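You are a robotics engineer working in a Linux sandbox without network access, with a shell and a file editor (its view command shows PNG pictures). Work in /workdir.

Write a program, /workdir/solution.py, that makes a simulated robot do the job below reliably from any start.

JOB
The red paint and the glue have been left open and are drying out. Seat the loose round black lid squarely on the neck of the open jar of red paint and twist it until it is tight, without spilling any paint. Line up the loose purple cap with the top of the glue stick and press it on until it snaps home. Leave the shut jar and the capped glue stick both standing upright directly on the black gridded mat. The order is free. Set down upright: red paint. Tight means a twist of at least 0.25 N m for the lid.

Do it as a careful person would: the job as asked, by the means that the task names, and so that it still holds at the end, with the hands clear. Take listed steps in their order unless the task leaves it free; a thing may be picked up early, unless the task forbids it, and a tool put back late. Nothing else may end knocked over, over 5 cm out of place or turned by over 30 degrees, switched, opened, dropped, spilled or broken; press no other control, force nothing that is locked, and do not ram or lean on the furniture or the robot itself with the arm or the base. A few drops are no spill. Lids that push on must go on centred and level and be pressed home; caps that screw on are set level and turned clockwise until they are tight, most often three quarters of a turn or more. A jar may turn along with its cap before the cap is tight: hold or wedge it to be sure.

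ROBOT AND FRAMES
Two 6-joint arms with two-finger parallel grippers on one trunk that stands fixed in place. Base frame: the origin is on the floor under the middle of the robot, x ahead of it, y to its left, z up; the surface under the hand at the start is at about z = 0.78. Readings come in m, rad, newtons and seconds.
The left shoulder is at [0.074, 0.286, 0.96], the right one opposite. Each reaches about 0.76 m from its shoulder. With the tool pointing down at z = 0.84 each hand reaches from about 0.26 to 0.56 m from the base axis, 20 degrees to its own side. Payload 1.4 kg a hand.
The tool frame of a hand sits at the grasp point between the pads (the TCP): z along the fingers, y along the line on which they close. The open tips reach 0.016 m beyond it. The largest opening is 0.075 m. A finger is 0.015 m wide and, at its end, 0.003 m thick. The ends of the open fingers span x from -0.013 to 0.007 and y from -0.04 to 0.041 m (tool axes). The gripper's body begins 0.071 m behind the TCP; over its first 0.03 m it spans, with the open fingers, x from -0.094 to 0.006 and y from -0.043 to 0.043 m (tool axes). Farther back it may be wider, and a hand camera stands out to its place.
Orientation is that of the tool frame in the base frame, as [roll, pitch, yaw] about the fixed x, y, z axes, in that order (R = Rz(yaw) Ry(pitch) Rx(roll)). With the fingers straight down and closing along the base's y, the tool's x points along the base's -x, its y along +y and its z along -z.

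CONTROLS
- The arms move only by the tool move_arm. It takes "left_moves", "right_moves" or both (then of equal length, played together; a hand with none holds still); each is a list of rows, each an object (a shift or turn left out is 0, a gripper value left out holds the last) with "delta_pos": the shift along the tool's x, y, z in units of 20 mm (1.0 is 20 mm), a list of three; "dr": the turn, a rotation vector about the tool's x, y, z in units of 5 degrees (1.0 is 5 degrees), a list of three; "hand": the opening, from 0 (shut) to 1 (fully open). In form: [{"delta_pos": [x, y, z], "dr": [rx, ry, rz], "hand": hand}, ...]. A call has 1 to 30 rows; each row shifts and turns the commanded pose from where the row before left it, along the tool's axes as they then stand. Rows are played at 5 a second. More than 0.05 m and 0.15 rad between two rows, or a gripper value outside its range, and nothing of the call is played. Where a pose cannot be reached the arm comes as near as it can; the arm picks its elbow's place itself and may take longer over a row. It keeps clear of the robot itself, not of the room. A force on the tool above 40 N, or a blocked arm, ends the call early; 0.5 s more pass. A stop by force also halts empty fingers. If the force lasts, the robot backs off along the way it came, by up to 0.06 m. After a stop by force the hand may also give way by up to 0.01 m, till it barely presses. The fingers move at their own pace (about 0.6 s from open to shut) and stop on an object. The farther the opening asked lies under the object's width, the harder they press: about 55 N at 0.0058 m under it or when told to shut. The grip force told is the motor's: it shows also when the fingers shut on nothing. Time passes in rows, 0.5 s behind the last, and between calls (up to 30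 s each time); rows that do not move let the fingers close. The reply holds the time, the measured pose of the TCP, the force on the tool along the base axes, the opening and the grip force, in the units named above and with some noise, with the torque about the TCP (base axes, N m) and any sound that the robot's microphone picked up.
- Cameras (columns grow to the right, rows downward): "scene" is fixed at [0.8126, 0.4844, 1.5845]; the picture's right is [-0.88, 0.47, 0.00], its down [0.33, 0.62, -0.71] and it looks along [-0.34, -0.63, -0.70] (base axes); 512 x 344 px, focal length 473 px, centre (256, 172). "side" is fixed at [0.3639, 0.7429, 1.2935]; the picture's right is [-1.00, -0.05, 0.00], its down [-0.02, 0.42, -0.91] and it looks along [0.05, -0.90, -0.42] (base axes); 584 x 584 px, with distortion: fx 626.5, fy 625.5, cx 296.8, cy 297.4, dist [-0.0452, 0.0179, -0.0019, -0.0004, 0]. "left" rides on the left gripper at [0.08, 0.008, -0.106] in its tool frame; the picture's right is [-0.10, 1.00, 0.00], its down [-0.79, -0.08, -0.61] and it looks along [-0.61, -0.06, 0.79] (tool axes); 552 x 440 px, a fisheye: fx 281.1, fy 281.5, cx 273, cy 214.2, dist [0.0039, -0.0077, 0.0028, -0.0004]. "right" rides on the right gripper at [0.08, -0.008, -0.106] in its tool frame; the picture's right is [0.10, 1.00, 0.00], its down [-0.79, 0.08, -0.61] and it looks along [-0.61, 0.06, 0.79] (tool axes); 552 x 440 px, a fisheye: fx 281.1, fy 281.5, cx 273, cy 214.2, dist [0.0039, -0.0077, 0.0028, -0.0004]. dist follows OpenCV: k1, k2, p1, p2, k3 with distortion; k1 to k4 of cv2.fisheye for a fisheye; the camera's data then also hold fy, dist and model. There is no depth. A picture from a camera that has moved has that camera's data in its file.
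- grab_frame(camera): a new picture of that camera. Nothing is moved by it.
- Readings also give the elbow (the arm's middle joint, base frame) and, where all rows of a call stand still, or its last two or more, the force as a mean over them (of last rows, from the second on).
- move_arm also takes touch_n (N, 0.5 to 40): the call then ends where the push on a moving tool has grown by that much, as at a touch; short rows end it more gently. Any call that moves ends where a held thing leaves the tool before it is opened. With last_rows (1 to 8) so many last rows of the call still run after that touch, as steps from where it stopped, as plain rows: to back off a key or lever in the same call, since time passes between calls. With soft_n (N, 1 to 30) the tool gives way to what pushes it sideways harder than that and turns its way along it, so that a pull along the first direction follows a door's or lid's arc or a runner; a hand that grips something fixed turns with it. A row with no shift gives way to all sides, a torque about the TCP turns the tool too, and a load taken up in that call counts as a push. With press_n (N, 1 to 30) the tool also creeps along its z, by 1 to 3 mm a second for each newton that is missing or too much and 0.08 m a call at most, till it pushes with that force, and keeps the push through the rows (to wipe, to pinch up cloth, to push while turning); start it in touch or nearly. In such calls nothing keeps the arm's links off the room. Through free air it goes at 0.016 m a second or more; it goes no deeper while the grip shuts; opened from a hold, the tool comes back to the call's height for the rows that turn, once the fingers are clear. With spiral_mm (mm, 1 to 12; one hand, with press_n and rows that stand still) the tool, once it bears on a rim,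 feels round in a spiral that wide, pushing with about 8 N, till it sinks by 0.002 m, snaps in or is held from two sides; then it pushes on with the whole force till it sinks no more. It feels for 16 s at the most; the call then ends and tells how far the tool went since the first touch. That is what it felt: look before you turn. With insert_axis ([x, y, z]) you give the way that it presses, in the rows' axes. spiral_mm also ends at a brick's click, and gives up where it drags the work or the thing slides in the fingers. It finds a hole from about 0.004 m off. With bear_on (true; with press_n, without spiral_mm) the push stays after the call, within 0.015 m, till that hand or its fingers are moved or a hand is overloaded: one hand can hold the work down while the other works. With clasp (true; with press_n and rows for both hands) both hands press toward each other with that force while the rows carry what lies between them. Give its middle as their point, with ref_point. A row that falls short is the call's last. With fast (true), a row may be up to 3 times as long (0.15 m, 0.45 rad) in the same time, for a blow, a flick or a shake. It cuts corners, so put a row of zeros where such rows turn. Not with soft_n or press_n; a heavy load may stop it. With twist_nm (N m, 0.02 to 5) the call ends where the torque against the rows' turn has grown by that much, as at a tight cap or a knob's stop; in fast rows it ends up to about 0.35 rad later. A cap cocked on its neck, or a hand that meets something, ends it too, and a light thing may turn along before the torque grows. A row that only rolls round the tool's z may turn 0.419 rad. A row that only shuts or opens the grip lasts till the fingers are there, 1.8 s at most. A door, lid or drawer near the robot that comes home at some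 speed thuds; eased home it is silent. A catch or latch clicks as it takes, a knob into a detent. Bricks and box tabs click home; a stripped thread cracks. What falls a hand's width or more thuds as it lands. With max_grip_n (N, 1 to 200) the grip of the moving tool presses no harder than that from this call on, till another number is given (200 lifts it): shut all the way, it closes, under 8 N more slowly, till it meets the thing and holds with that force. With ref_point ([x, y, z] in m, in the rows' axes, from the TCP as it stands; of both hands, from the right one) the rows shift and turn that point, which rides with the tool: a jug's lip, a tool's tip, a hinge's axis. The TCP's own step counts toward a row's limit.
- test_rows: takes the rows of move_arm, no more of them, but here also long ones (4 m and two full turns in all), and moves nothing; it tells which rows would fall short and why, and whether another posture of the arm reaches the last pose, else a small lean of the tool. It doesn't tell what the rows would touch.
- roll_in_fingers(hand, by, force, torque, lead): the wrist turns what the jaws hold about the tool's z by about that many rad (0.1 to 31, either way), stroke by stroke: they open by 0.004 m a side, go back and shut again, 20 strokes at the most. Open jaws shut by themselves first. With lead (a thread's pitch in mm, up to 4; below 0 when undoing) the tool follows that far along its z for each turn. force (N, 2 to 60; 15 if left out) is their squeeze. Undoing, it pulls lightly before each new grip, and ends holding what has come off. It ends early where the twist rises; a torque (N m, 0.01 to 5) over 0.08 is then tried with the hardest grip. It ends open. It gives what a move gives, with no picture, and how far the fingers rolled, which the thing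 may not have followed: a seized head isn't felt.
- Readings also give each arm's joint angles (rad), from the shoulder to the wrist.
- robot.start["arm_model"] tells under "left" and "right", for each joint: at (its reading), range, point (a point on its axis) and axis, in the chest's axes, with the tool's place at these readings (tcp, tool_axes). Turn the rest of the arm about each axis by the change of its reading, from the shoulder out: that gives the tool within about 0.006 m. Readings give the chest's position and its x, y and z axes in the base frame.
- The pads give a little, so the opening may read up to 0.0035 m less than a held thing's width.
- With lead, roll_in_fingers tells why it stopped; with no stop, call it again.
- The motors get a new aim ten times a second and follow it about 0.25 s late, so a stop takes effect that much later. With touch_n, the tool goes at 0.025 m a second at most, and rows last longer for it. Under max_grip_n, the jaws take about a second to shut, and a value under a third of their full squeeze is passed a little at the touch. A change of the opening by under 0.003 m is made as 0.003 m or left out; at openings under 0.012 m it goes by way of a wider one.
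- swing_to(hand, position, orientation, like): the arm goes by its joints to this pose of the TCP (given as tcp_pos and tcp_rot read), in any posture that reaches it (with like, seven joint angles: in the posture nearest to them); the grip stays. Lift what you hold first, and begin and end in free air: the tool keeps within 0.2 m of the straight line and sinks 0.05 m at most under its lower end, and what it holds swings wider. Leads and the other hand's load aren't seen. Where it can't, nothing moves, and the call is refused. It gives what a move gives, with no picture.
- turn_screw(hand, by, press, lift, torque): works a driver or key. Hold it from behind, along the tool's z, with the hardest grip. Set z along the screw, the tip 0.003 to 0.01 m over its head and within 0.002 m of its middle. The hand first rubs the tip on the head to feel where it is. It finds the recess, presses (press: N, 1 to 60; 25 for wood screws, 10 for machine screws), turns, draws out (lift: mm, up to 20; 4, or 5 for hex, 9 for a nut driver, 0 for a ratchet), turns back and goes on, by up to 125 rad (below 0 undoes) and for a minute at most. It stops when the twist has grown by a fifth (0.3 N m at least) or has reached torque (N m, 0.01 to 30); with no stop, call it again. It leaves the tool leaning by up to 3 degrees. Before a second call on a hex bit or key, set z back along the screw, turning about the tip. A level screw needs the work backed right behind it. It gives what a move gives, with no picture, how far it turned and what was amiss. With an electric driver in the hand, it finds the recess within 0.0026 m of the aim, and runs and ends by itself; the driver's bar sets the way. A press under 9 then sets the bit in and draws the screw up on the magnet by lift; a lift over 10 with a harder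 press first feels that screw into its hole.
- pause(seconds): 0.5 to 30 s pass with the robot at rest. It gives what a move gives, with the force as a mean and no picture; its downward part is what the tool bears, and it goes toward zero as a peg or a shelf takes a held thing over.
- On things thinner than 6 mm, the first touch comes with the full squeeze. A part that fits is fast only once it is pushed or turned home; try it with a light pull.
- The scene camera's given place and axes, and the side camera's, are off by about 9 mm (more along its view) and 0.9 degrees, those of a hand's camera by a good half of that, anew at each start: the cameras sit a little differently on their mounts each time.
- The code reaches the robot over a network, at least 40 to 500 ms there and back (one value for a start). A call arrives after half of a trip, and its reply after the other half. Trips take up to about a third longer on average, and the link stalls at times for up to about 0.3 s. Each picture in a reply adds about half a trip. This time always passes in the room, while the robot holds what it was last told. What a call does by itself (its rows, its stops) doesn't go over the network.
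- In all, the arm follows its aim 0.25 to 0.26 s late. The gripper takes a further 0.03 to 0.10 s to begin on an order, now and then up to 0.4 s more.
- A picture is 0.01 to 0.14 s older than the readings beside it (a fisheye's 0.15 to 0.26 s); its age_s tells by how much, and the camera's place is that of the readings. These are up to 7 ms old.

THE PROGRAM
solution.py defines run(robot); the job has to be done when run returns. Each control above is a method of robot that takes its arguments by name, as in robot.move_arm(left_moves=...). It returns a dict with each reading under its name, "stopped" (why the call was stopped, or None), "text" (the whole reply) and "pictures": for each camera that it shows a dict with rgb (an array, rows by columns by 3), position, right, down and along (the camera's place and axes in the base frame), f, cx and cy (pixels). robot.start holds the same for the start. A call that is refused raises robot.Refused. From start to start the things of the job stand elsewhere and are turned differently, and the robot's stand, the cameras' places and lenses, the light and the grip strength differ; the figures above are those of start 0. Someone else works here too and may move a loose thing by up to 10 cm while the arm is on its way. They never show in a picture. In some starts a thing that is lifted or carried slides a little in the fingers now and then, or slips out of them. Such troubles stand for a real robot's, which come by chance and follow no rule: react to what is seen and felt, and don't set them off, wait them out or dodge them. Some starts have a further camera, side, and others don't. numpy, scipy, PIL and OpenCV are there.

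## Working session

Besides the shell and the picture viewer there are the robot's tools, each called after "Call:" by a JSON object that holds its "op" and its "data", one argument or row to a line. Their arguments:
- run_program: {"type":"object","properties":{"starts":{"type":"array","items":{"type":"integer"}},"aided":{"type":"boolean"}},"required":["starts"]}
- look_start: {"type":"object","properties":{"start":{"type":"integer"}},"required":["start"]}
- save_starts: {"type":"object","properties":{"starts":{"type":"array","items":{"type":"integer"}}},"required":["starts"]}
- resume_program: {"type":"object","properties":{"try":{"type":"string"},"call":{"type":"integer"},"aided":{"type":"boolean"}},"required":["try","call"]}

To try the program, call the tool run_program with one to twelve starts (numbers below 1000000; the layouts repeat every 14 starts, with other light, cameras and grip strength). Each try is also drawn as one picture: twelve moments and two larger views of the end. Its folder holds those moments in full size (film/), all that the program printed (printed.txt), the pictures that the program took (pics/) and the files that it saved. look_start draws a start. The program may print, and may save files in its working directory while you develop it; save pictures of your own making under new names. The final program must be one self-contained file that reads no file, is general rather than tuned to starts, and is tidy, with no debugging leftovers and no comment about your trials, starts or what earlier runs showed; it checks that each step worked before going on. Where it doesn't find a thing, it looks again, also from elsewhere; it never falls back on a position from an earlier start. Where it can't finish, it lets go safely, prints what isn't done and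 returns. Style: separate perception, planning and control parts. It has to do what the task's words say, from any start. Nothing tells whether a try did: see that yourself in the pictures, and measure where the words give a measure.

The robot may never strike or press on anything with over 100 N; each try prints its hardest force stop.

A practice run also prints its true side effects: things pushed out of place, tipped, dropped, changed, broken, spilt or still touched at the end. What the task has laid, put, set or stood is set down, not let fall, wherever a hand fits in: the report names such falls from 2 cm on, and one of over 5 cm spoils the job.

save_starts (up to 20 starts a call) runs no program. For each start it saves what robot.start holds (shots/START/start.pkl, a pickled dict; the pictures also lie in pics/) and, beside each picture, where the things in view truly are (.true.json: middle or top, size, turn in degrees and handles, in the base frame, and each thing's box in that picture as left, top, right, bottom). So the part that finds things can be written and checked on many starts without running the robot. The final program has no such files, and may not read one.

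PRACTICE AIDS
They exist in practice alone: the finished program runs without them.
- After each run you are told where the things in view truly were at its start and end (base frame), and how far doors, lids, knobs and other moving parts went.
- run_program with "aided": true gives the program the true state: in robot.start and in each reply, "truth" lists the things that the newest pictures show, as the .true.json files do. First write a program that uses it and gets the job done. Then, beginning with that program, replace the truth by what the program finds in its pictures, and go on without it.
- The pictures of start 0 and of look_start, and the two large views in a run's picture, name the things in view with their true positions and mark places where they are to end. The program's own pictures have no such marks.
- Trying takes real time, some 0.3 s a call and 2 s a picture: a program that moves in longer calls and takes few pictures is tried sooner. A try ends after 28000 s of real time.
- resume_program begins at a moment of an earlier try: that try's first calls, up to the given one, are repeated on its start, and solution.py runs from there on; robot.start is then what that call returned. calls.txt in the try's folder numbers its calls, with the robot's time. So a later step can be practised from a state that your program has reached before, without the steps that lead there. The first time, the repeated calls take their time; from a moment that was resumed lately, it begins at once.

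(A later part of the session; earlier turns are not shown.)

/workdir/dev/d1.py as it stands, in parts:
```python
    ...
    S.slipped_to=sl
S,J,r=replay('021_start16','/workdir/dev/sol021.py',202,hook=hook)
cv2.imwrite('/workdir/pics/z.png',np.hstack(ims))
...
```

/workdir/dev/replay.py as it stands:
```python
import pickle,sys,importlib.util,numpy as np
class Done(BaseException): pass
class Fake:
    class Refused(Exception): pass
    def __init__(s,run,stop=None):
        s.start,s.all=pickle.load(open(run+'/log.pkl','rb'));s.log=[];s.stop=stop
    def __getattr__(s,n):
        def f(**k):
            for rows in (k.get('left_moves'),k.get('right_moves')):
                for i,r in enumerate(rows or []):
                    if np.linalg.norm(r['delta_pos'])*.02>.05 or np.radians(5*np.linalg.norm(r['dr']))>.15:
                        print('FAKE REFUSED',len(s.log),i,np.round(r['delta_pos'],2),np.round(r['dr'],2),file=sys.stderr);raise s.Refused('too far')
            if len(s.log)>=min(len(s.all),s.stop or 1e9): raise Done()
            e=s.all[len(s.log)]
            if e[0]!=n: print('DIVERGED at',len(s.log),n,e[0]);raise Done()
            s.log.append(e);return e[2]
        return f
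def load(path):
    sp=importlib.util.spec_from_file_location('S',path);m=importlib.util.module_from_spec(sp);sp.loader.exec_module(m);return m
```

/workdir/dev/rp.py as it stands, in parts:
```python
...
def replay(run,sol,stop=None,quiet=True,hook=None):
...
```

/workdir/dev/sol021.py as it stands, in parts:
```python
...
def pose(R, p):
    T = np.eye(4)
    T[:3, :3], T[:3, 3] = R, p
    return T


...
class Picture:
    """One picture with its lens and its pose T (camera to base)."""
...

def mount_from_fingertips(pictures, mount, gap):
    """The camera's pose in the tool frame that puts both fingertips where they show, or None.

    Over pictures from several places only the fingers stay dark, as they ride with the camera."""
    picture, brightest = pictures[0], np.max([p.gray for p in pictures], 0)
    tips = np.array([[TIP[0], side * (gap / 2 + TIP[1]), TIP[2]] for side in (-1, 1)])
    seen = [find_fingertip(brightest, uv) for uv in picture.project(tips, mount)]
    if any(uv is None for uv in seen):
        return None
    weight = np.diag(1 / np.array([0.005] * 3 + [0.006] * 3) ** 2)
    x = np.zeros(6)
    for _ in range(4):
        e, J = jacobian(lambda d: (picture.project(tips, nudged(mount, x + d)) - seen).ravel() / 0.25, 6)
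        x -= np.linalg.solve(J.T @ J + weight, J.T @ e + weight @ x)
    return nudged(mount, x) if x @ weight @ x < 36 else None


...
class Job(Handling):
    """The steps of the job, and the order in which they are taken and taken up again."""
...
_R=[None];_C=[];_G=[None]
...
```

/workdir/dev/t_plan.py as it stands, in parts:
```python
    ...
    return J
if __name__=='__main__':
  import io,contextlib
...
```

View /workdir/pics/z.png

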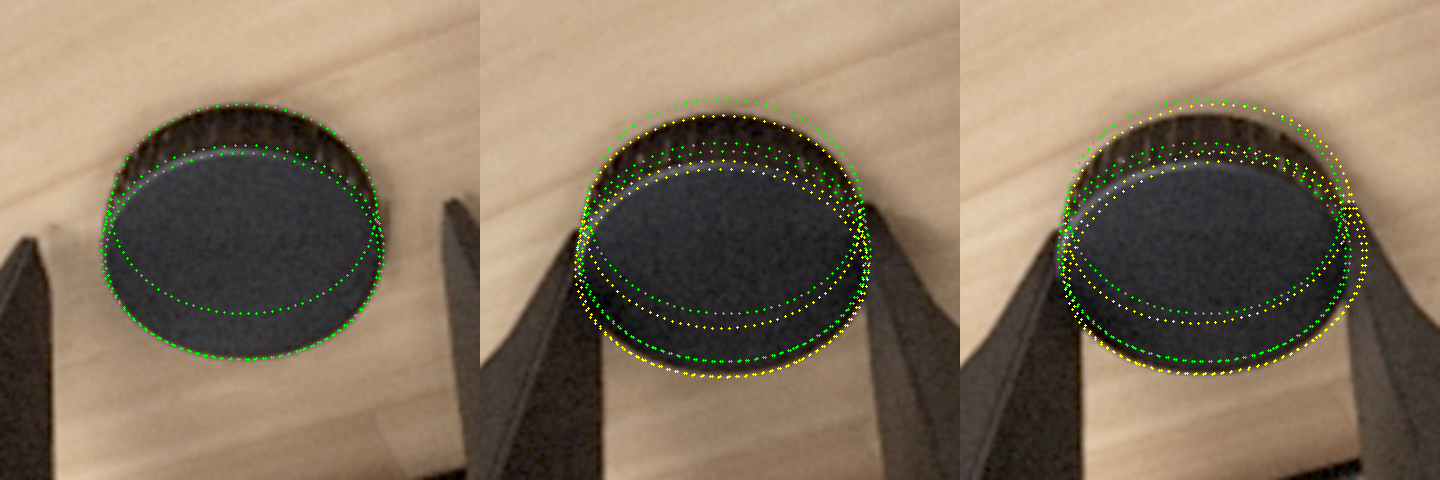

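```bash
cd /workdir && sed -n 312,322p src/p1.py; cat > dev/jumps.py <<'E'
import pickle,sys,glob,numpy as np
for d in sys.argv[1:]:
    st,log=pickle.load(open(d+'/log.pkl','rb'));last={t['name']:(0,np.array(t.get('centre',t.get('top')))) for t in st.get('truth',[])};R=st;out=[]
    touched={}
    for i,(n,k,r) in enumerate(log):
        if r is None: continue
        if 'left_tcp_pos' in r:
            for name,(j,p) in last.items():
                for h in('left','right'):
                    if np.linalg.norm(np.array(r[h+'_tcp_pos'])-p)<.07 and r[h+'_grasp_force']>10: touched[name]=i
        for t in r.get('truth',[]):
            p=np.array(t.get('centre',t.get('top')))
            if t['name'] in last:
                j,p0=last[t['name']]
                if np.linalg.norm(p-p0)>.004 and touched.get(t['name'],-1)<j-1 and 'knob' not in t['name'] and 'mat' not in t['name']: out.append('%s %d-%d %s'%(t['name'],j+1,i+1,np.round((p-p0)*1e3)))
            last[t['name']]=(i,p)
    print(d,out)
E
python3 dev/jumps.py runs/02[01]_*
cat > dev/d2.py <<'E'
from rp import *
S,J,r=replay('021_start15','/workdir/dev/sol021.py',219)
g=J.scene.ground
im=np.dstack([g.bare*255,g.near_mat*100,np.clip(g.free*4000,0,255)]).astype(np.uint8)
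im=cv2.resize(im,None,fx=4,fy=4,interpolation=0)
off=np.r_[J.scene.mat[:2,3]]-np.array([.645,-.05])
for p in [(.497,-.194),(.529,-.154),(.563,-.112),(.53,-.111)]:
    u=((np.array(p)+off-g.CORNER)/g.CELL+.5)*4;cv2.circle(im,(int(u[1]),int(u[0])),3,(0,255,0),-1)
cv2.imwrite('/workdir/pics/z.png',np.hstack([im[200:640,300:860],cv2.resize(J.arms[1].picture.rgb.astype(np.uint8)[...,::-1],(552,440)),r.all[20][2]['pictures']['right']['rgb'][...,::-1]]))
E
cd dev; python3 d2.py
```

```text
    a, b, c = (strength[index, best + k] for k in (-1, 0, 1))
    offset = steps[4:-4][best] + 0.25 * (a - c) / np.minimum(a - 2 * b + c, -1e-6)
    found = uv + normal * offset[:, None]
    good = (score[index, best] > 8) & (sample(picture.clear, found) > 0.99)
    return points[good], found[good], normal[good], len(uv)


def grid_lines():
    """Points on the mat's grid lines between the crossings, and the direction across each line."""
    points, across = [], []
    for f in (0.25, 0.5, 0.75):
runs/020_start5 ['blank grey board 2-2 [90.  5.  0.]', 'blank grey board 2-3 [-90.  -5.   0.]', 'blank grey board 3-3 [90.  5.  0.]', 'blank grey board 3-4 [-90.  -5.   0.]', 'blank grey board 4-4 [90.  5.  0.]', 'blank grey board 4-5 [-90.  -5.   0.]', 'blank grey board 14-14 [90.  5.  0.]', 'blank grey board 14-15 [-90.  -5.   0.]', 'blank grey board 15-15 [90.  5.  0.]', 'blank grey board 15-16 [-90.  -5.   0.]', 'blank grey board 22-22 [90.  5.  0.]', 'blank grey board 22-23 [-90.  -5.   0.]', 'blank grey board 23-23 [90.  5.  0.]', 'blank grey board 23-24 [-90.  -5.   0.]', 'blank grey board 34-34 [90.  5.  0.]', 'blank grey board 34-35 [-90.  -5.   0.]', 'blank grey board 35-35 [90.  5.  0.]', 'blank grey board 35-36 [-90.  -5.   0.]', 'blank grey board 36-36 [90.  5.  0.]', 'blank grey board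 36-37 [-90.  -5.   0.]', 'blank grey board 37-37 [90.  5.  0.]', 'blank grey board 37-38 [-90.  -5.   0.]', 'blank grey board 38-38 [90.  5.  0.]', 'blank grey board 38-39 [-90.  -5.   0.]', 'blank grey board 39-39 [90.  5.  0.]', 'blank grey board 39-40 [-90.  -5.   0.]', 'blank grey board 40-40 [90.  5.  0.]', 'blank grey board 40-41 [-90.  -5.   0.]', 'blank grey board 41-41 [90.  5.  0.]', 'blank grey board 41-42 [-90.  -5.   0.]', 'blank grey board 42-42 [90.  5.  0.]', 'blank grey board 42-43 [-90.  -5.   0.]', 'blank grey board 43-43 [90.  5.  0.]', 'blank grey board 43-44 [-90.  -5.   0.]', 'blank grey board 44-44 [90.  5.  0.]', 'blank grey board 44-45 [-90.  -5.   0.]', 'blank grey board 45-45 [90.  5.  0.]', 'blank grey board 45-46 [-90.  -5.   0.]', 'blank grey board 46-46 [90.  5.  0.]', 'blank grey board 46-47 [-90.  -5.   0.]', 'blank grey board 47-47 [90.  5.  0.]', 'blank grey board 47-48 [-90.  -5.   0.]', 'blank grey board 48-48 [90.  5.  0.]', 'blank grey board 48-49 [-90.  -5.   0.]', 'blank grey board 49-49 [90.  5.  0.]', 'blank grey board 49-50 [-90.  -5.   0.]', 'blank grey board 50-50 [90.  5.  0.]', 'blank grey board 50-51 [-90.  -5.   0.]', 'blank grey board 51-51 [90.  5.  0.]', 'blank grey board 51-52 [-90.  -5.   0.]', 'blank grey board 52-52 [90.  5.  0.]', 'blank grey board 52-53 [-90.  -5.   0.]', 'blank grey board 53-53 [90.  5.  0.]', 'blank grey board 53-54 [-90.  -5.   0.]', 'blank grey board 54-54 [90.  5.  0.]', 'blank grey board 54-55 [-90.  -5.   0.]', 'blank grey board 55-55 [90.  5.  0.]', 'blank grey board 55-56 [-90.  -5.   0.]', 'blank grey board 56-56 [90.  5.  0.]', 'blank grey board 56-57 [-90.  -5.   0.]', 'blank grey board 57-57 [90.  5.  0.]', 'blank grey board 57-58 [-90.  -5.   0.]', 'blank grey board 58-58 [90.  5.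  0.]', 'blank grey board 58-59 [-90.  -5.   0.]', 'blank grey board 59-59 [90.  5.  0.]', 'blank grey board 59-60 [-90.  -5.   0.]', 'blank grey board 68-68 [90.  5.  0.]', 'blank grey board 68-69 [-90.  -5.   0.]', 'blank grey board 69-69 [90.  5.  0.]', 'blank grey board 69-70 [-90.  -5.   0.]', 'blank grey board 70-70 [90.  5.  0.]', 'blank grey board 70-71 [-90.  -5.   0.]', 'blank grey board 71-71 [90.  5.  0.]', 'blank grey board 71-72 [-90.  -5.   0.]', 'blank grey board 72-72 [90.  5.  0.]', 'blank grey board 72-73 [-90.  -5.   0.]', 'blank grey board 73-73 [90.  5.  0.]', 'blank grey board 73-74 [-90.  -5.   0.]', 'blank grey board 74-74 [90.  5.  0.]', 'blank grey board 74-75 [-90.  -5.   0.]', 'blank grey board 75-75 [90.  5.  0.]', 'blank grey board 75-76 [-90.  -5.   0.]', 'blank grey board 76-76 [90.  5.  0.]', 'blank grey board 76-77 [-90.  -5.   0.]', 'blank grey board 77-77 [90.  5.  0.]', 'blank grey board 77-78 [-90.  -5.   0.]', 'blank grey board 78-78 [90.  5.  0.]', 'blank grey board 78-79 [-90.  -5.   0.]', 'blank grey board 79-79 [90.  5.  0.]', 'blank grey board 79-80 [-90.  -5.   0.]', 'blank grey board 80-80 [90.  5.  0.]', 'blank grey board 80-81 [-90.  -5.   0.]', 'blank grey board 81-81 [90.  5.  0.]', 'blank grey board 81-82 [-90.  -5.   0.]', 'blank grey board 82-82 [90.  5.  0.]', 'blank grey board 82-83 [-90.  -5.   0.]', 'blank grey board 83-83 [90.  5.  0.]', 'blank grey board 83-84 [-90.  -5.   0.]', 'blank grey board 84-84 [90.  5.  0.]', 'blank grey board 84-85 [-90.  -5.   0.]', 'blank grey board 169-169 [90.  5.  0.]', 'blank grey board 169-170 [-90.  -5.   0.]', 'blank grey board 170-170 [90.  5.  0.]', 'blank grey board 170-171 [-90.  -5.   0.]', 'blank grey board 171-171 [90.  5.  0.]', 'blank grey board 171-172 [-90.  -5.   0.]',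 'blank grey board 223-223 [90.  5.  0.]', 'blank grey board 223-224 [-90.  -5.   0.]', 'blank grey board 226-226 [90.  5.  0.]', 'blank grey board 226-227 [-90.  -5.   0.]', 'blank grey board 227-227 [90.  5.  0.]', 'blank grey board 227-228 [-90.  -5.   0.]', 'blank grey board 230-230 [90.  5.  0.]', 'blank grey board 230-231 [-90.  -5.   0.]', 'blank grey board 231-231 [90.  5.  0.]', 'blank grey board 231-232 [-90.  -5.   0.]', 'blank grey board 233-233 [90.  5.  0.]']
runs/020_start7 ['blank grey board 2-2 [90.  5.  0.]', 'blank grey board 2-3 [-90.  -5.   0.]', 'blank grey board 3-3 [90.  5.  0.]', 'blank grey board 3-4 [-90.  -5.   0.]', 'blank grey board 4-4 [90.  5.  0.]', 'blank grey board 4-5 [-90.  -5.   0.]', 'blank grey board 5-5 [90.  5.  0.]', 'blank grey board 5-10 [-90.  -5.   0.]', 'blank grey board 14-14 [90.  5.  0.]', 'blank grey board 14-15 [-90.  -5.   0.]', 'blank grey board 15-15 [90.  5.  0.]', 'blank grey board 15-16 [-90.  -5.   0.]', 'blank grey board 16-16 [90.  5.  0.]', 'blank grey board 16-17 [-90.  -5.   0.]', 'blank grey board 19-19 [90.  5.  0.]', 'blank grey board 19-20 [-90.  -5.   0.]', 'blank grey board 20-20 [90.  5.  0.]', 'blank grey board 20-21 [-90.  -5.   0.]', 'blank grey board 21-21 [90.  5.  0.]', 'blank grey board 21-22 [-90.  -5.   0.]', 'blank grey board 22-22 [90.  5.  0.]', 'blank grey board 22-23 [-90.  -5.   0.]', 'blank grey board 23-23 [90.  5.  0.]', 'blank grey board 23-24 [-90.  -5.   0.]', 'blank grey board 24-24 [90.  5.  0.]', 'blank grey board 24-25 [-90.  -5.   0.]', 'blank grey board 25-25 [90.  5.  0.]', 'blank grey board 25-26 [-90.  -5.   0.]', 'blank grey board 26-26 [90.  5.  0.]', 'blank grey board 26-27 [-90.  -5.   0.]', 'blank grey board 27-27 [90.  5.  0.]', 'blank grey board 27-28 [-90.  -5.   0.]',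 'blank grey board 28-28 [90.  5.  0.]', 'blank grey board 28-29 [-90.  -5.   0.]', 'blank grey board 29-29 [90.  5.  0.]', 'blank grey board 29-30 [-90.  -5.   0.]', 'blank grey board 30-30 [90.  5.  0.]', 'blank grey board 30-31 [-90.  -5.   0.]', 'blank grey board 31-31 [90.  5.  0.]', 'blank grey board 31-32 [-90.  -5.   0.]', 'blank grey board 32-32 [90.  5.  0.]', 'blank grey board 32-33 [-90.  -5.   0.]', 'blank grey board 33-33 [90.  5.  0.]', 'blank grey board 33-34 [-90.  -5.   0.]', 'blank grey board 34-34 [90.  5.  0.]', 'blank grey board 34-35 [-90.  -5.   0.]', 'blank grey board 35-35 [90.  5.  0.]', 'blank grey board 35-36 [-90.  -5.   0.]', 'blank grey board 36-36 [90.  5.  0.]', 'blank grey board 36-37 [-90.  -5.   0.]', 'blank grey board 37-37 [90.  5.  0.]', 'blank grey board 37-38 [-90.  -5.   0.]', 'blank grey board 38-38 [90.  5.  0.]', 'blank grey board 38-39 [-90.  -5.   0.]', 'blank grey board 39-39 [90.  5.  0.]', 'blank grey board 39-40 [-90.  -5.   0.]', 'blank grey board 40-40 [90.  5.  0.]', 'blank grey board 40-41 [-90.  -5.   0.]', 'blank grey board 41-41 [90.  5.  0.]', 'blank grey board 41-42 [-90.  -5.   0.]', 'blank grey board 42-42 [90.  5.  0.]', 'blank grey board 42-43 [-90.  -5.   0.]', 'blank grey board 43-43 [90.  5.  0.]', 'blank grey board 43-44 [-90.  -5.   0.]', 'blank grey board 44-44 [90.  5.  0.]', 'blank grey board 44-45 [-90.  -5.   0.]', 'blank grey board 45-45 [90.  5.  0.]', 'blank grey board 45-46 [-90.  -5.   0.]', 'blank grey board 46-46 [90.  5.  0.]', 'blank grey board 46-47 [-90.  -5.   0.]', 'blank grey board 47-47 [90.  5.  0.]', 'blank grey board 47-48 [-90.  -5.   0.]', 'blank grey board 48-48 [90.  5.  0.]', 'blank grey board 48-49 [-90.  -5.   0.]', 'blank grey board 49-49 [90.  5.  0.]', 'blank grey board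 49-50 [-90.  -5.   0.]', 'blank grey board 50-50 [90.  5.  0.]', 'blank grey board 50-51 [-90.  -5.   0.]', 'blank grey board 51-51 [90.  5.  0.]', 'blank grey board 51-52 [-90.  -5.   0.]', 'blank grey board 52-52 [90.  5.  0.]', 'blank grey board 52-53 [-90.  -5.   0.]', 'blank grey board 53-53 [90.  5.  0.]', 'blank grey board 53-54 [-90.  -5.   0.]', 'blank grey board 54-54 [90.  5.  0.]', 'blank grey board 54-55 [-90.  -5.   0.]', 'blank grey board 55-55 [90.  5.  0.]', 'blank grey board 55-56 [-90.  -5.   0.]', 'blank grey board 56-56 [90.  5.  0.]', 'blank grey board 56-57 [-90.  -5.   0.]', 'blank grey board 57-57 [90.  5.  0.]', 'blank grey board 57-58 [-90.  -5.   0.]', 'blank grey board 58-58 [90.  5.  0.]', 'blank grey board 58-59 [-90.  -5.   0.]', 'blank grey board 59-59 [90.  5.  0.]', 'blank grey board 59-60 [-90.  -5.   0.]', 'blank grey board 60-60 [90.  5.  0.]', 'blank grey board 60-61 [-90.  -5.   0.]', 'blank grey board 61-61 [90.  5.  0.]', 'blank grey board 61-62 [-90.  -5.   0.]', 'blank grey board 62-62 [90.  5.  0.]', 'blank grey board 62-63 [-90.  -5.   0.]', 'blank grey board 63-63 [90.  5.  0.]', 'blank grey board 63-64 [-90.  -5.   0.]', 'blank grey board 64-64 [90.  5.  0.]', 'blank grey board 64-65 [-90.  -5.   0.]', 'blank grey board 65-65 [90.  5.  0.]', 'blank grey board 65-66 [-90.  -5.   0.]', 'blank grey board 66-66 [90.  5.  0.]', 'blank grey board 66-67 [-90.  -5.   0.]', 'blank grey board 67-67 [90.  5.  0.]', 'blank grey board 67-68 [-90.  -5.   0.]', 'blank grey board 68-68 [90.  5.  0.]', 'blank grey board 68-69 [-90.  -5.   0.]', 'blank grey board 69-69 [90.  5.  0.]', 'blank grey board 69-70 [-90.  -5.   0.]', 'blank grey board 70-70 [90.  5.  0.]', 'blank grey board 70-71 [-90.  -5.   0.]', 'blank grey board 71-71 [90.  5.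  0.]', 'blank grey board 71-72 [-90.  -5.   0.]', 'blank grey board 72-72 [90.  5.  0.]', 'blank grey board 72-73 [-90.  -5.   0.]', 'blank grey board 73-73 [90.  5.  0.]', 'blank grey board 73-74 [-90.  -5.   0.]', 'blank grey board 74-74 [90.  5.  0.]', 'blank grey board 74-75 [-90.  -5.   0.]', 'blank grey board 75-75 [90.  5.  0.]', 'blank grey board 75-76 [-90.  -5.   0.]', 'blank grey board 76-76 [90.  5.  0.]', 'blank grey board 76-77 [-90.  -5.   0.]', 'blank grey board 77-77 [90.  5.  0.]', 'blank grey board 77-78 [-90.  -5.   0.]', 'blank grey board 78-78 [90.  5.  0.]', 'blank grey board 78-79 [-90.  -5.   0.]', 'blank grey board 79-79 [90.  5.  0.]', 'blank grey board 79-80 [-90.  -5.   0.]', 'blank grey board 80-80 [90.  5.  0.]', 'blank grey board 80-81 [-90.  -5.   0.]', 'blank grey board 81-81 [90.  5.  0.]', 'blank grey board 81-82 [-90.  -5.   0.]', 'blank grey board 82-82 [90.  5.  0.]', 'blank grey board 82-83 [-90.  -5.   0.]', 'blank grey board 83-83 [90.  5.  0.]', 'blank grey board 83-84 [-90.  -5.   0.]', 'blank grey board 84-84 [90.  5.  0.]', 'blank grey board 84-85 [-90.  -5.   0.]', 'blank grey board 85-85 [90.  5.  0.]', 'blank grey board 85-86 [-90.  -5.   0.]', 'blank grey board 86-86 [90.  5.  0.]', 'blank grey board 86-87 [-90.  -5.   0.]', 'blank grey board 87-87 [90.  5.  0.]', 'blank grey board 87-88 [-90.  -5.   0.]', 'blank grey board 88-88 [90.  5.  0.]', 'blank grey board 88-89 [-90.  -5.   0.]', 'blank grey board 89-89 [90.  5.  0.]', 'blank grey board 89-90 [-90.  -5.   0.]', 'blank grey board 90-90 [90.  5.  0.]', 'blank grey board 90-91 [-90.  -5.   0.]', 'blank grey board 98-98 [90.  5.  0.]', 'blank grey board 98-99 [-90.  -5.   0.]', 'blank grey board 99-99 [90.  5.  0.]', 'blank grey board 99-100 [-90.  -5.   0.]', 'blank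 grey board 100-100 [90.  5.  0.]', 'blank grey board 100-101 [-90.  -5.   0.]', 'blank grey board 101-101 [90.  5.  0.]', 'blank grey board 101-102 [-90.  -5.   0.]', 'blank grey board 102-102 [90.  5.  0.]', 'blank grey board 102-103 [-90.  -5.   0.]', 'blank grey board 103-103 [90.  5.  0.]', 'blank grey board 103-104 [-90.  -5.   0.]', 'blank grey board 104-104 [90.  5.  0.]', 'blank grey board 104-105 [-90.  -5.   0.]', 'blank grey board 105-105 [90.  5.  0.]', 'blank grey board 105-106 [-90.  -5.   0.]', 'blank grey board 106-106 [90.  5.  0.]', 'blank grey board 106-107 [-90.  -5.   0.]', 'blank grey board 107-107 [90.  5.  0.]', 'blank grey board 107-108 [-90.  -5.   0.]', 'blank grey board 108-108 [90.  5.  0.]', 'blank grey board 108-109 [-90.  -5.   0.]', 'blank grey board 109-109 [90.  5.  0.]', 'blank grey board 109-110 [-90.  -5.   0.]', 'blank grey board 110-110 [90.  5.  0.]', 'blank grey board 110-111 [-90.  -5.   0.]', 'blank grey board 111-111 [90.  5.  0.]', 'blank grey board 111-112 [-90.  -5.   0.]', 'blank grey board 112-112 [90.  5.  0.]', 'blank grey board 112-113 [-90.  -5.   0.]', 'blank grey board 113-113 [90.  5.  0.]', 'blank grey board 113-114 [-90.  -5.   0.]', 'blank grey board 114-114 [90.  5.  0.]', 'blank grey board 114-136 [-90.  -5.   0.]', 'blank grey board 136-136 [90.  5.  0.]', 'blank grey board 136-137 [-90.  -5.   0.]', 'blank grey board 137-137 [90.  5.  0.]', 'blank grey board 137-138 [-90.  -5.   0.]', 'blank grey board 138-138 [90.  5.  0.]', 'blank grey board 138-139 [-90.  -5.   0.]', 'blank grey board 139-139 [90.  5.  0.]', 'blank grey board 139-140 [-90.  -5.   0.]', 'blank grey board 140-140 [90.  5.  0.]', 'blank grey board 140-141 [-90.  -5.   0.]', 'blank grey board 141-141 [90.  5.  0.]', 'blank grey board 141-142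 [-90.  -5.   0.]', 'blank grey board 142-142 [90.  5.  0.]', 'blank grey board 142-143 [-90.  -5.   0.]', 'blank grey board 143-143 [90.  5.  0.]', 'blank grey board 143-144 [-90.  -5.   0.]', 'blank grey board 144-144 [90.  5.  0.]', 'blank grey board 144-145 [-90.  -5.   0.]', 'blank grey board 145-145 [90.  5.  0.]', 'blank grey board 145-146 [-90.  -5.   0.]', 'blank grey board 146-146 [90.  5.  0.]', 'blank grey board 146-147 [-90.  -5.   0.]', 'blank grey board 147-147 [90.  5.  0.]', 'blank grey board 147-148 [-90.  -5.   0.]', 'blank grey board 148-148 [90.  5.  0.]', 'blank grey board 148-149 [-90.  -5.   0.]', 'blank grey board 149-149 [90.  5.  0.]', 'blank grey board 149-150 [-90.  -5.   0.]', 'blank grey board 150-150 [90.  5.  0.]', 'blank grey board 150-151 [-90.  -5.   0.]', 'blank grey board 151-151 [90.  5.  0.]', 'blank grey board 151-152 [-90.  -5.   0.]', 'blank grey board 152-152 [90.  5.  0.]', 'blank grey board 152-153 [-90.  -5.   0.]', 'blank grey board 153-153 [90.  5.  0.]', 'blank grey board 153-154 [-90.  -5.   0.]', 'blank grey board 154-154 [90.  5.  0.]', 'blank grey board 154-155 [-90.  -5.   0.]', 'blank grey board 155-155 [90.  5.  0.]', 'blank grey board 155-156 [-90.  -5.   0.]', 'blank grey board 156-156 [90.  5.  0.]', 'blank grey board 156-157 [-90.  -5.   0.]', 'blank grey board 157-157 [90.  5.  0.]', 'blank grey board 157-158 [-90.  -5.   0.]', 'blank grey board 158-158 [90.  5.  0.]', 'blank grey board 158-159 [-90.  -5.   0.]', 'blank grey board 159-159 [90.  5.  0.]', 'blank grey board 159-160 [-90.  -5.   0.]', 'blank grey board 160-160 [90.  5.  0.]', 'blank grey board 160-161 [-90.  -5.   0.]', 'blank grey board 161-161 [90.  5.  0.]', 'blank grey board 161-162 [-90.  -5.   0.]', 'blank grey board 162-162 [90.  5.  0.]',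 'blank grey board 162-163 [-90.  -5.   0.]', 'blank grey board 163-163 [90.  5.  0.]', 'blank grey board 163-164 [-90.  -5.   0.]', 'blank grey board 164-164 [90.  5.  0.]', 'blank grey board 164-165 [-90.  -5.   0.]', 'blank grey board 165-165 [90.  5.  0.]', 'blank grey board 165-166 [-90.  -5.   0.]', 'blank grey board 166-166 [90.  5.  0.]', 'blank grey board 166-167 [-90.  -5.   0.]', 'blank grey board 167-167 [90.  5.  0.]', 'blank grey board 167-168 [-90.  -5.   0.]', 'blank grey board 168-168 [90.  5.  0.]', 'blank grey board 168-169 [-90.  -5.   0.]', 'blank grey board 169-169 [90.  5.  0.]', 'blank grey board 169-170 [-90.  -5.   0.]', 'blank grey board 170-170 [90.  5.  0.]', 'blank grey board 170-171 [-90.  -5.   0.]', 'blank grey board 171-171 [90.  5.  0.]', 'blank grey board 171-172 [-90.  -5.   0.]', 'blank grey board 172-172 [90.  5.  0.]', 'blank grey board 172-173 [-90.  -5.   0.]', 'blank grey board 173-173 [90.  5.  0.]', 'blank grey board 173-174 [-90.  -5.   0.]', 'blank grey board 174-174 [90.  5.  0.]', 'blank grey board 174-175 [-90.  -5.   0.]', 'blank grey board 175-175 [90.  5.  0.]', 'blank grey board 175-176 [-90.  -5.   0.]', 'blank grey board 176-176 [90.  5.  0.]', 'blank grey board 176-177 [-90.  -5.   0.]', 'blank grey board 177-177 [90.  5.  0.]', 'blank grey board 177-178 [-90.  -5.   0.]', 'blank grey board 178-178 [90.  5.  0.]', 'blank grey board 178-179 [-90.  -5.   0.]', 'blank grey board 179-179 [90.  5.  0.]', 'blank grey board 179-180 [-90.  -5.   0.]', 'blank grey board 180-180 [90.  5.  0.]', 'blank grey board 180-181 [-90.  -5.   0.]', 'blank grey board 181-181 [90.  5.  0.]', 'blank grey board 181-182 [-90.  -5.   0.]', 'blank grey board 182-182 [90.  5.  0.]', 'blank grey board 182-183 [-90.  -5.   0.]', 'blank grey board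 183-183 [90.  5.  0.]', 'blank grey board 183-184 [-90.  -5.   0.]', 'blank grey board 184-184 [90.  5.  0.]', 'blank grey board 184-185 [-90.  -5.   0.]', 'blank grey board 185-185 [90.  5.  0.]', 'blank grey board 185-186 [-90.  -5.   0.]', 'blank grey board 186-186 [90.  5.  0.]', 'blank grey board 186-187 [-90.  -5.   0.]', 'blank grey board 187-187 [90.  5.  0.]', 'blank grey board 187-188 [-90.  -5.   0.]', 'blank grey board 188-188 [90.  5.  0.]', 'blank grey board 188-189 [-90.  -5.   0.]', 'blank grey board 189-189 [90.  5.  0.]', 'blank grey board 189-190 [-90.  -5.   0.]', 'blank grey board 190-190 [90.  5.  0.]', 'blank grey board 190-191 [-90.  -5.   0.]', 'blank grey board 191-191 [90.  5.  0.]', 'blank grey board 191-192 [-90.  -5.   0.]', 'blank grey board 192-192 [90.  5.  0.]', 'blank grey board 192-193 [-90.  -5.   0.]', 'blank grey board 193-193 [90.  5.  0.]', 'blank grey board 193-194 [-90.  -5.   0.]', 'blank grey board 194-194 [90.  5.  0.]', 'blank grey board 194-195 [-90.  -5.   0.]', 'blank grey board 195-195 [90.  5.  0.]', 'blank grey board 195-222 [-90.  -5.   0.]', 'blank grey board 222-222 [90.  5.  0.]', 'blank grey board 222-223 [-90.  -5.   0.]', 'blank grey board 223-223 [90.  5.  0.]', 'blank grey board 223-224 [-90.  -5.   0.]', 'blank grey board 224-224 [90.  5.  0.]', 'blank grey board 224-225 [-90.  -5.   0.]', 'blank grey board 225-225 [90.  5.  0.]', 'blank grey board 225-226 [-90.  -5.   0.]', 'blank grey board 226-226 [90.  5.  0.]', 'blank grey board 226-227 [-90.  -5.   0.]', 'blank grey board 227-227 [90.  5.  0.]', 'blank grey board 227-239 [-90.  -5.   0.]', 'blank grey board 249-249 [90.  5.  0.]', 'blank grey board 249-250 [-90.  -5.   0.]', 'blank grey board 250-250 [90.  5.  0.]', 'blank grey board 250-251 [-90.  -5.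   0.]', 'blank grey board 251-251 [90.  5.  0.]', 'blank grey board 251-252 [-90.  -5.   0.]', 'blank grey board 252-252 [90.  5.  0.]']
< truncated lines 14-19 >
... 5.  0.]', 'blank grey board 173-174 [-90.  -5.   0.]', 'blank grey board 174-174 [90.  5.  0.]', 'blank grey board 174-175 [-90.  -5.   0.]', 'blank grey board 175-175 [90.  5.  0.]', 'blank grey board 175-196 [-90.  -5.   0.]', 'blank grey board 196-196 [90.  5.  0.]', 'blank grey board 196-197 [-90.  -5.   0.]', 'blank grey board 197-197 [90.  5.  0.]', 'blank grey board 197-198 [-90.  -5.   0.]', 'blank grey board 198-198 [90.  5.  0.]', 'blank grey board 198-199 [-90.  -5.   0.]', 'blank grey board 199-199 [90.  5.  0.]', 'blank grey board 199-200 [-90.  -5.   0.]', 'blank grey board 200-200 [90.  5.  0.]', 'blank grey board 200-201 [-90.  -5.   0.]', 'blank grey board 201-201 [90.  5.  0.]', 'blank grey board 201-221 [-90.  -5.   0.]', 'blank grey board 223-223 [90.  5.  0.]', 'blank grey board 223-224 [-90.  -5.   0.]', 'blank grey board 224-224 [90.  5.  0.]', 'blank grey board 224-225 [-90.  -5.   0.]', 'blank grey board 225-225 [90.  5.  0.]', 'blank grey board 225-226 [-90.  -5.   0.]', 'blank grey board 226-226 [90.  5.  0.]']
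runs/021_start18 ['blank grey board 14-14 [90.  5.  0.]', 'blank grey board 14-15 [-90.  -5.   0.]', 'blank grey board 21-21 [90.  5.  0.]', 'blank grey board 21-22 [-90.  -5.   0.]', 'blank grey board 22-22 [90.  5.  0.]', 'blank grey board 22-23 [-90.  -5.   0.]', 'blank grey board 33-33 [90.  5.  0.]', 'blank grey board 33-34 [-90.  -5.   0.]', 'blank grey board 34-34 [90.  5.  0.]', 'blank grey board 34-35 [-90.  -5.   0.]', 'blank grey board 35-35 [90.  5.  0.]', 'blank grey board 35-36 [-90.  -5.   0.]', 'blank grey board 36-36 [90.  5.  0.]', 'blank grey board 36-37 [-90.  -5.   0.]', 'blank grey board 37-37 [90.  5.  0.]', 'blank grey board 37-38 [-90.  -5.   0.]', 'blank grey board 38-38 [90.  5.  0.]', 'blank grey board 38-39 [-90.  -5.   0.]', 'blank grey board 39-39 [90.  5.  0.]', 'blank grey board 39-40 [-90.  -5.   0.]', 'blank grey board 40-40 [90.  5.  0.]', 'blank grey board 40-41 [-90.  -5.   0.]', 'blank grey board 41-41 [90.  5.  0.]', 'blank grey board 41-42 [-90.  -5.   0.]', 'blank grey board 42-42 [90.  5.  0.]', 'blank grey board 42-43 [-90.  -5.   0.]', 'blank grey board 43-43 [90.  5.  0.]', 'blank grey board 43-44 [-90.  -5.   0.]', 'blank grey board 44-44 [90.  5.  0.]', 'blank grey board 44-45 [-90.  -5.   0.]', 'blank grey board 45-45 [90.  5.  0.]', 'blank grey board 45-46 [-90.  -5.   0.]', 'blank grey board 46-46 [90.  5.  0.]', 'blank grey board 46-47 [-90.  -5.   0.]', 'blank grey board 47-47 [90.  5.  0.]', 'blank grey board 47-48 [-90.  -5.   0.]', 'blank grey board 48-48 [90.  5.  0.]', 'blank grey board 48-49 [-90.  -5.   0.]', 'blank grey board 49-49 [90.  5.  0.]', 'blank grey board 49-50 [-90.  -5.   0.]', 'blank grey board 50-50 [90.  5.  0.]', 'blank grey board 50-51 [-90.  -5.   0.]', 'blank grey board 51-51 [90.  5.  0.]',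 'blank grey board 51-52 [-90.  -5.   0.]', 'blank grey board 52-52 [90.  5.  0.]', 'blank grey board 52-53 [-90.  -5.   0.]', 'blank grey board 53-53 [90.  5.  0.]', 'blank grey board 53-54 [-90.  -5.   0.]', 'blank grey board 54-54 [90.  5.  0.]', 'blank grey board 54-55 [-90.  -5.   0.]', 'blank grey board 55-55 [90.  5.  0.]', 'blank grey board 55-56 [-90.  -5.   0.]', 'blank grey board 56-56 [90.  5.  0.]', 'blank grey board 56-57 [-90.  -5.   0.]', 'blank grey board 57-57 [90.  5.  0.]', 'blank grey board 57-58 [-90.  -5.   0.]', 'blank grey board 58-58 [90.  5.  0.]', 'blank grey board 58-59 [-90.  -5.   0.]', 'blank grey board 59-59 [90.  5.  0.]', 'blank grey board 59-60 [-90.  -5.   0.]', 'blank grey board 60-60 [90.  5.  0.]', 'blank grey board 60-61 [-90.  -5.   0.]', 'blank grey board 61-61 [90.  5.  0.]', 'blank grey board 61-62 [-90.  -5.   0.]', 'blank grey board 62-62 [90.  5.  0.]', 'blank grey board 62-63 [-90.  -5.   0.]', 'blank grey board 63-63 [90.  5.  0.]', 'blank grey board 63-64 [-90.  -5.   0.]', 'blank grey board 64-64 [90.  5.  0.]', 'blank grey board 64-65 [-90.  -5.   0.]', 'blank grey board 65-65 [90.  5.  0.]', 'blank grey board 65-66 [-90.  -5.   0.]', 'blank grey board 66-66 [90.  5.  0.]', 'blank grey board 66-67 [-90.  -5.   0.]', 'blank grey board 67-67 [90.  5.  0.]', 'blank grey board 67-68 [-90.  -5.   0.]', 'blank grey board 68-68 [90.  5.  0.]', 'blank grey board 68-69 [-90.  -5.   0.]', 'blank grey board 69-69 [90.  5.  0.]', 'blank grey board 69-70 [-90.  -5.   0.]', 'blank grey board 70-70 [90.  5.  0.]', 'blank grey board 70-71 [-90.  -5.   0.]', 'blank grey board 71-71 [90.  5.  0.]', 'blank grey board 71-72 [-90.  -5.   0.]', 'blank grey board 72-72 [90.  5.  0.]', 'blank grey board 72-73 [-90.  -5.   0.]', 'blank grey board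 73-73 [90.  5.  0.]', 'blank grey board 73-74 [-90.  -5.   0.]', 'blank grey board 74-74 [90.  5.  0.]', 'blank grey board 74-85 [-90.  -5.   0.]', 'blank grey board 85-85 [90.  5.  0.]', 'blank grey board 85-86 [-90.  -5.   0.]', 'blank grey board 86-86 [90.  5.  0.]', 'blank grey board 86-87 [-90.  -5.   0.]', 'blank grey board 87-87 [90.  5.  0.]', 'blank grey board 87-88 [-90.  -5.   0.]', 'blank grey board 88-88 [90.  5.  0.]', 'blank grey board 88-89 [-90.  -5.   0.]', 'blank grey board 89-89 [90.  5.  0.]', 'blank grey board 89-90 [-90.  -5.   0.]', 'blank grey board 90-90 [90.  5.  0.]', 'blank grey board 90-91 [-90.  -5.   0.]', 'blank grey board 91-91 [90.  5.  0.]', 'blank grey board 91-92 [-90.  -5.   0.]', 'blank grey board 92-92 [90.  5.  0.]', 'blank grey board 92-93 [-90.  -5.   0.]', 'blank grey board 93-93 [90.  5.  0.]', 'blank grey board 93-94 [-90.  -5.   0.]', 'blank grey board 94-94 [90.  5.  0.]', 'blank grey board 94-95 [-90.  -5.   0.]', 'blank grey board 95-95 [90.  5.  0.]', 'blank grey board 95-96 [-90.  -5.   0.]', 'blank grey board 96-96 [90.  5.  0.]', 'blank grey board 96-97 [-90.  -5.   0.]', 'blank grey board 97-97 [90.  5.  0.]', 'blank grey board 97-98 [-90.  -5.   0.]', 'blank grey board 98-98 [90.  5.  0.]', 'blank grey board 98-99 [-90.  -5.   0.]', 'blank grey board 99-99 [90.  5.  0.]', 'blank grey board 99-100 [-90.  -5.   0.]', 'blank grey board 100-100 [90.  5.  0.]', 'blank grey board 100-101 [-90.  -5.   0.]', 'blank grey board 101-101 [90.  5.  0.]', 'blank grey board 101-102 [-90.  -5.   0.]', 'blank grey board 102-102 [90.  5.  0.]', 'blank grey board 102-103 [-90.  -5.   0.]', 'blank grey board 103-103 [90.  5.  0.]', 'blank grey board 103-104 [-90.  -5.   0.]', 'blank grey board 104-104 [90.  5.  0.]', 'blank grey board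 104-105 [-90.  -5.   0.]', 'blank grey board 105-105 [90.  5.  0.]', 'blank grey board 105-106 [-90.  -5.   0.]', 'blank grey board 106-106 [90.  5.  0.]', 'blank grey board 106-107 [-90.  -5.   0.]', 'blank grey board 107-107 [90.  5.  0.]', 'blank grey board 107-174 [-90.  -5.   0.]', 'blank grey board 174-174 [90.  5.  0.]', 'blank grey board 174-175 [-90.  -5.   0.]', 'blank grey board 175-175 [90.  5.  0.]', 'blank grey board 175-176 [-90.  -5.   0.]', 'blank grey board 215-215 [90.  5.  0.]', 'blank grey board 215-242 [-90.  -5.   0.]', 'blank grey board 244-244 [90.  5.  0.]']
runs/021_start9 ['blank grey board 14-14 [90.  5.  0.]', 'blank grey board 14-15 [-90.  -5.   0.]', 'blank grey board 21-21 [90.  5.  0.]', 'blank grey board 21-22 [-90.  -5.   0.]', 'blank grey board 22-22 [90.  5.  0.]', 'blank grey board 22-23 [-90.  -5.   0.]', 'blank grey board 120-120 [90.  5.  0.]', 'blank grey board 120-121 [-90.  -5.   0.]', 'blank grey board 121-121 [90.  5.  0.]', 'blank grey board 121-122 [-90.  -5.   0.]', 'blank grey board 122-122 [90.  5.  0.]', 'blank grey board 122-123 [-90.  -5.   0.]', 'blank grey board 123-123 [90.  5.  0.]', 'blank grey board 123-124 [-90.  -5.   0.]', 'blank grey board 124-124 [90.  5.  0.]', 'blank grey board 124-125 [-90.  -5.   0.]', 'blank grey board 125-125 [90.  5.  0.]', 'blank grey board 125-126 [-90.  -5.   0.]', 'blank grey board 126-126 [90.  5.  0.]', 'blank grey board 126-127 [-90.  -5.   0.]', 'blank grey board 127-127 [90.  5.  0.]', 'blank grey board 127-128 [-90.  -5.   0.]', 'blank grey board 128-128 [90.  5.  0.]', 'blank grey board 128-129 [-90.  -5.   0.]', 'blank grey board 129-129 [90.  5.  0.]', 'blank grey board 129-130 [-90.  -5.   0.]', 'blank grey board 130-130 [90.  5.  0.]', 'blank grey board 130-131 [-90.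  -5.   0.]', 'blank grey board 131-131 [90.  5.  0.]', 'blank grey board 131-132 [-90.  -5.   0.]', 'blank grey board 132-132 [90.  5.  0.]', 'blank grey board 132-133 [-90.  -5.   0.]', 'blank grey board 133-133 [90.  5.  0.]', 'blank grey board 133-134 [-90.  -5.   0.]', 'blank grey board 134-134 [90.  5.  0.]', 'blank grey board 134-135 [-90.  -5.   0.]', 'blank grey board 135-135 [90.  5.  0.]', 'blank grey board 135-136 [-90.  -5.   0.]', 'blank grey board 136-136 [90.  5.  0.]', 'blank grey board 136-137 [-90.  -5.   0.]', 'blank grey board 137-137 [90.  5.  0.]', 'blank grey board 137-138 [-90.  -5.   0.]', 'blank grey board 138-138 [90.  5.  0.]', 'blank grey board 138-139 [-90.  -5.   0.]', 'blank grey board 139-139 [90.  5.  0.]', 'blank grey board 139-140 [-90.  -5.   0.]', 'blank grey board 140-140 [90.  5.  0.]', 'blank grey board 140-141 [-90.  -5.   0.]', 'blank grey board 141-141 [90.  5.  0.]', 'blank grey board 141-142 [-90.  -5.   0.]', 'blank grey board 225-225 [90.  5.  0.]', 'blank grey board 225-226 [-90.  -5.   0.]', 'blank grey board 262-262 [90.  5.  0.]', 'blank grey board 262-263 [-90.  -5.   0.]', 'blank grey board 263-263 [90.  5.  0.]', 'blank grey board 263-264 [-90.  -5.   0.]', 'blank grey board 277-277 [90.  5.  0.]', 'blank grey board 277-278 [-90.  -5.   0.]', 'blank grey board 280-280 [90.  5.  0.]', 'blank grey board 280-281 [-90.  -5.   0.]', 'blank grey board 281-281 [90.  5.  0.]', 'blank grey board 281-282 [-90.  -5.   0.]', 'blank grey board 282-282 [90.  5.  0.]', 'blank grey board 282-283 [-90.  -5.   0.]', 'blank grey board 283-283 [90.  5.  0.]', 'blank grey board 283-284 [-90.  -5.   0.]', 'blank grey board 284-284 [90.  5.  0.]', 'blank grey board 284-285 [-90.  -5.   0.]', 'blank grey board 287-287 [90.  5.  0.]']Traceback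 (most recent call last):
  File "/workdir/dev/d2.py", line 9, in <module>
    cv2.imwrite('/workdir/pics/z.png',np.hstack([im[200:640,300:860],cv2.resize(J.arms[1].picture.rgb.astype(np.uint8)[...,::-1],(552,440)),r.all[20][2]['pictures']['right']['rgb'][...,::-1]]))
                                                                                                                                            ~~~~~~~~~~~~~~~~~~~~~~~~^^^^^^^^^
KeyError: 'right'
```

View /workdir/pics/z.png

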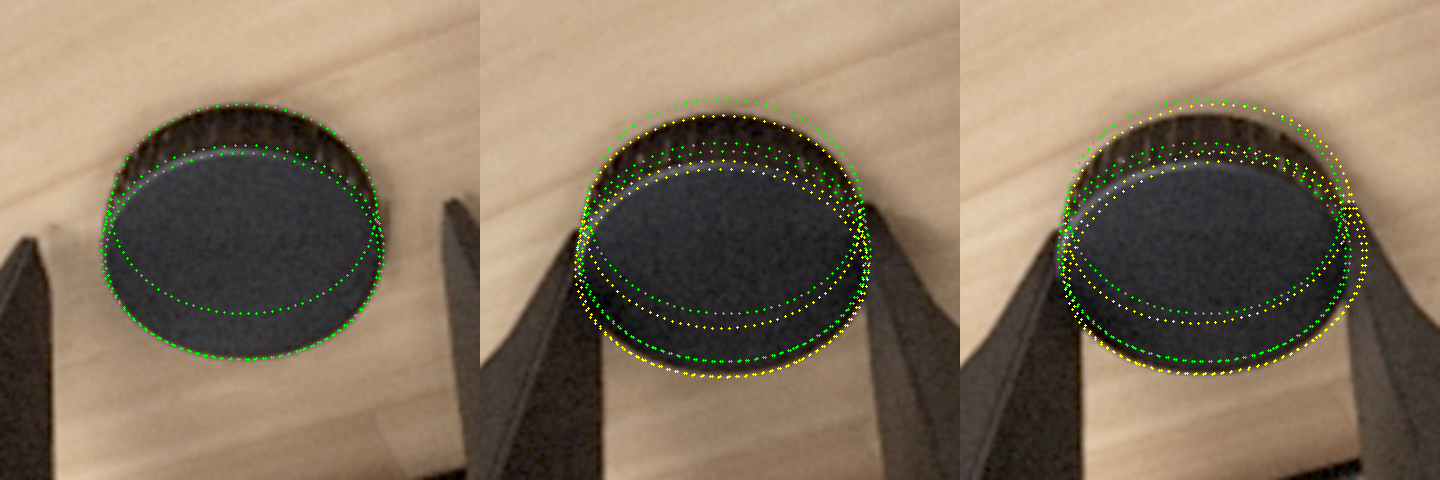

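```bash
cd /workdir && sed -i "s/and 'mat' not in t\['name'\]/and 'mat' not in t['name'] and 'grey' not in t['name']/; s/print(d,out)/print(d,str(out)[:300])/" dev/jumps.py && python3 dev/jumps.py runs/02[01]_*; sed -i "s/r.all\[20\]\[2\]\['pictures'\]\['right'\]/r.all[19][2]['pictures']['right']/" dev/d2.py; cd dev; python3 d2.py 2>&1 | tail -3
```

```text
runs/020_start5 []
runs/020_start7 []
runs/021_start10 []
runs/021_start11 []
runs/021_start14 []
runs/021_start15 ['brown crayon stick 232-233 [ 5. -3.  0.]', 'brown crayon 232-233 [ 4. -3.  0.]']
runs/021_start16 []
runs/021_start17 []
runs/021_start18 []
runs/021_start9 []
```

View /workdir/pics/z.png

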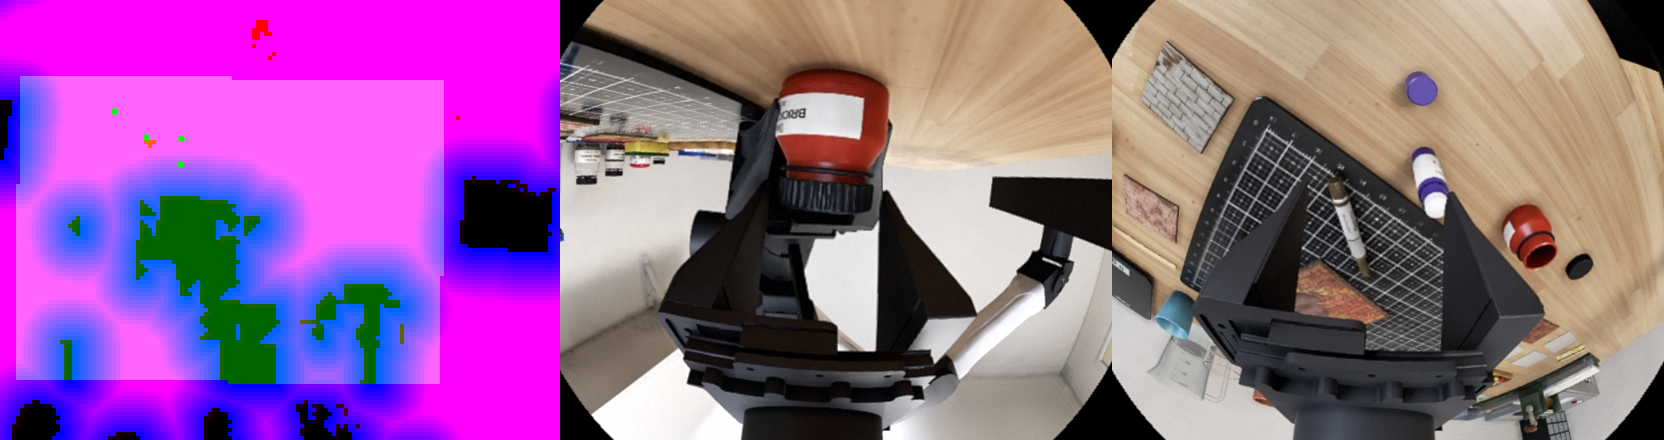

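```bash
cd /workdir/dev && cat > cache.py <<'E'
"""cache the looks of runs: picture data with solved poses and scene state"""
from rp import *
import pickle,os
def cache(run,sol):
    out=[]
    def hook(S,J):
        f=S.Job.look
        def look(s,arm):
            r=f(s,arm);p=arm.picture;R=S._R[0]
            out.append(dict(n=len(R.log),hand=arm.hand,data=R.log[-1][2]['pictures'][arm.hand],T=p.T.copy(),clear=p.clear>0,locked=p.locked,tool=arm.tool,gap=arm.gap,mat=s.scene.mat,
              things=[(t.name,t.shape.name,None if t.pose is None else t.pose.copy(),t.held,t.lost,t in r) for t in s.scene.things],truth=R.log[-1][2].get('truth'),start_truth=R.start.get('truth')))
            return r
        S.Job.look=look
    replay(run,sol,hook=hook);pickle.dump(out,open('/workdir/runs/%s/looks.pkl'%run,'wb'))
def looks(S,run):
    shapes={v.name:v for v in vars(S).values() if isinstance(v,S.Shape)}
    for o in pickle.load(open('/workdir/runs/%s/looks.pkl'%run,'rb')):
        p=S.Picture(o['data']);p.T=o['T'];p.clear=o['clear'].astype(np.float32);p.locked=o['locked'];o['picture']=p
        o['things']=[(n,shapes[s],T,h,l,sh) for n,s,T,h,l,sh in o['things']];yield o
if __name__=='__main__':
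    for run in sys.argv[2:]: cache(run,sys.argv[1])
E
(python3 cache.py /workdir/dev/sol021.py 020_start5 020_start7 021_start9 021_start10 021_start11 2>&1 | tail -3) & python3 cache.py /workdir/dev/sol021.py 021_start14 021_start15 021_start16 021_start17 021_start18 2>&1 | tail -3; wait; ls -la ../runs/02*/looks.pkl | wc -l; df -h /workdir | tail -1
```

```text
FAKE REFUSED 124 0 [-3.93 -0.02 -0.69] [ 0.03 -3.   -0.09]
/workdir/dev/sol021.py:793: RuntimeWarning: invalid value encountered in scalar divide
  shoulder = np.angle(span / (upper + fore * np.exp(1j * elbow)))
10
/dev/vda        252G  3.7G   78G   5% /
```

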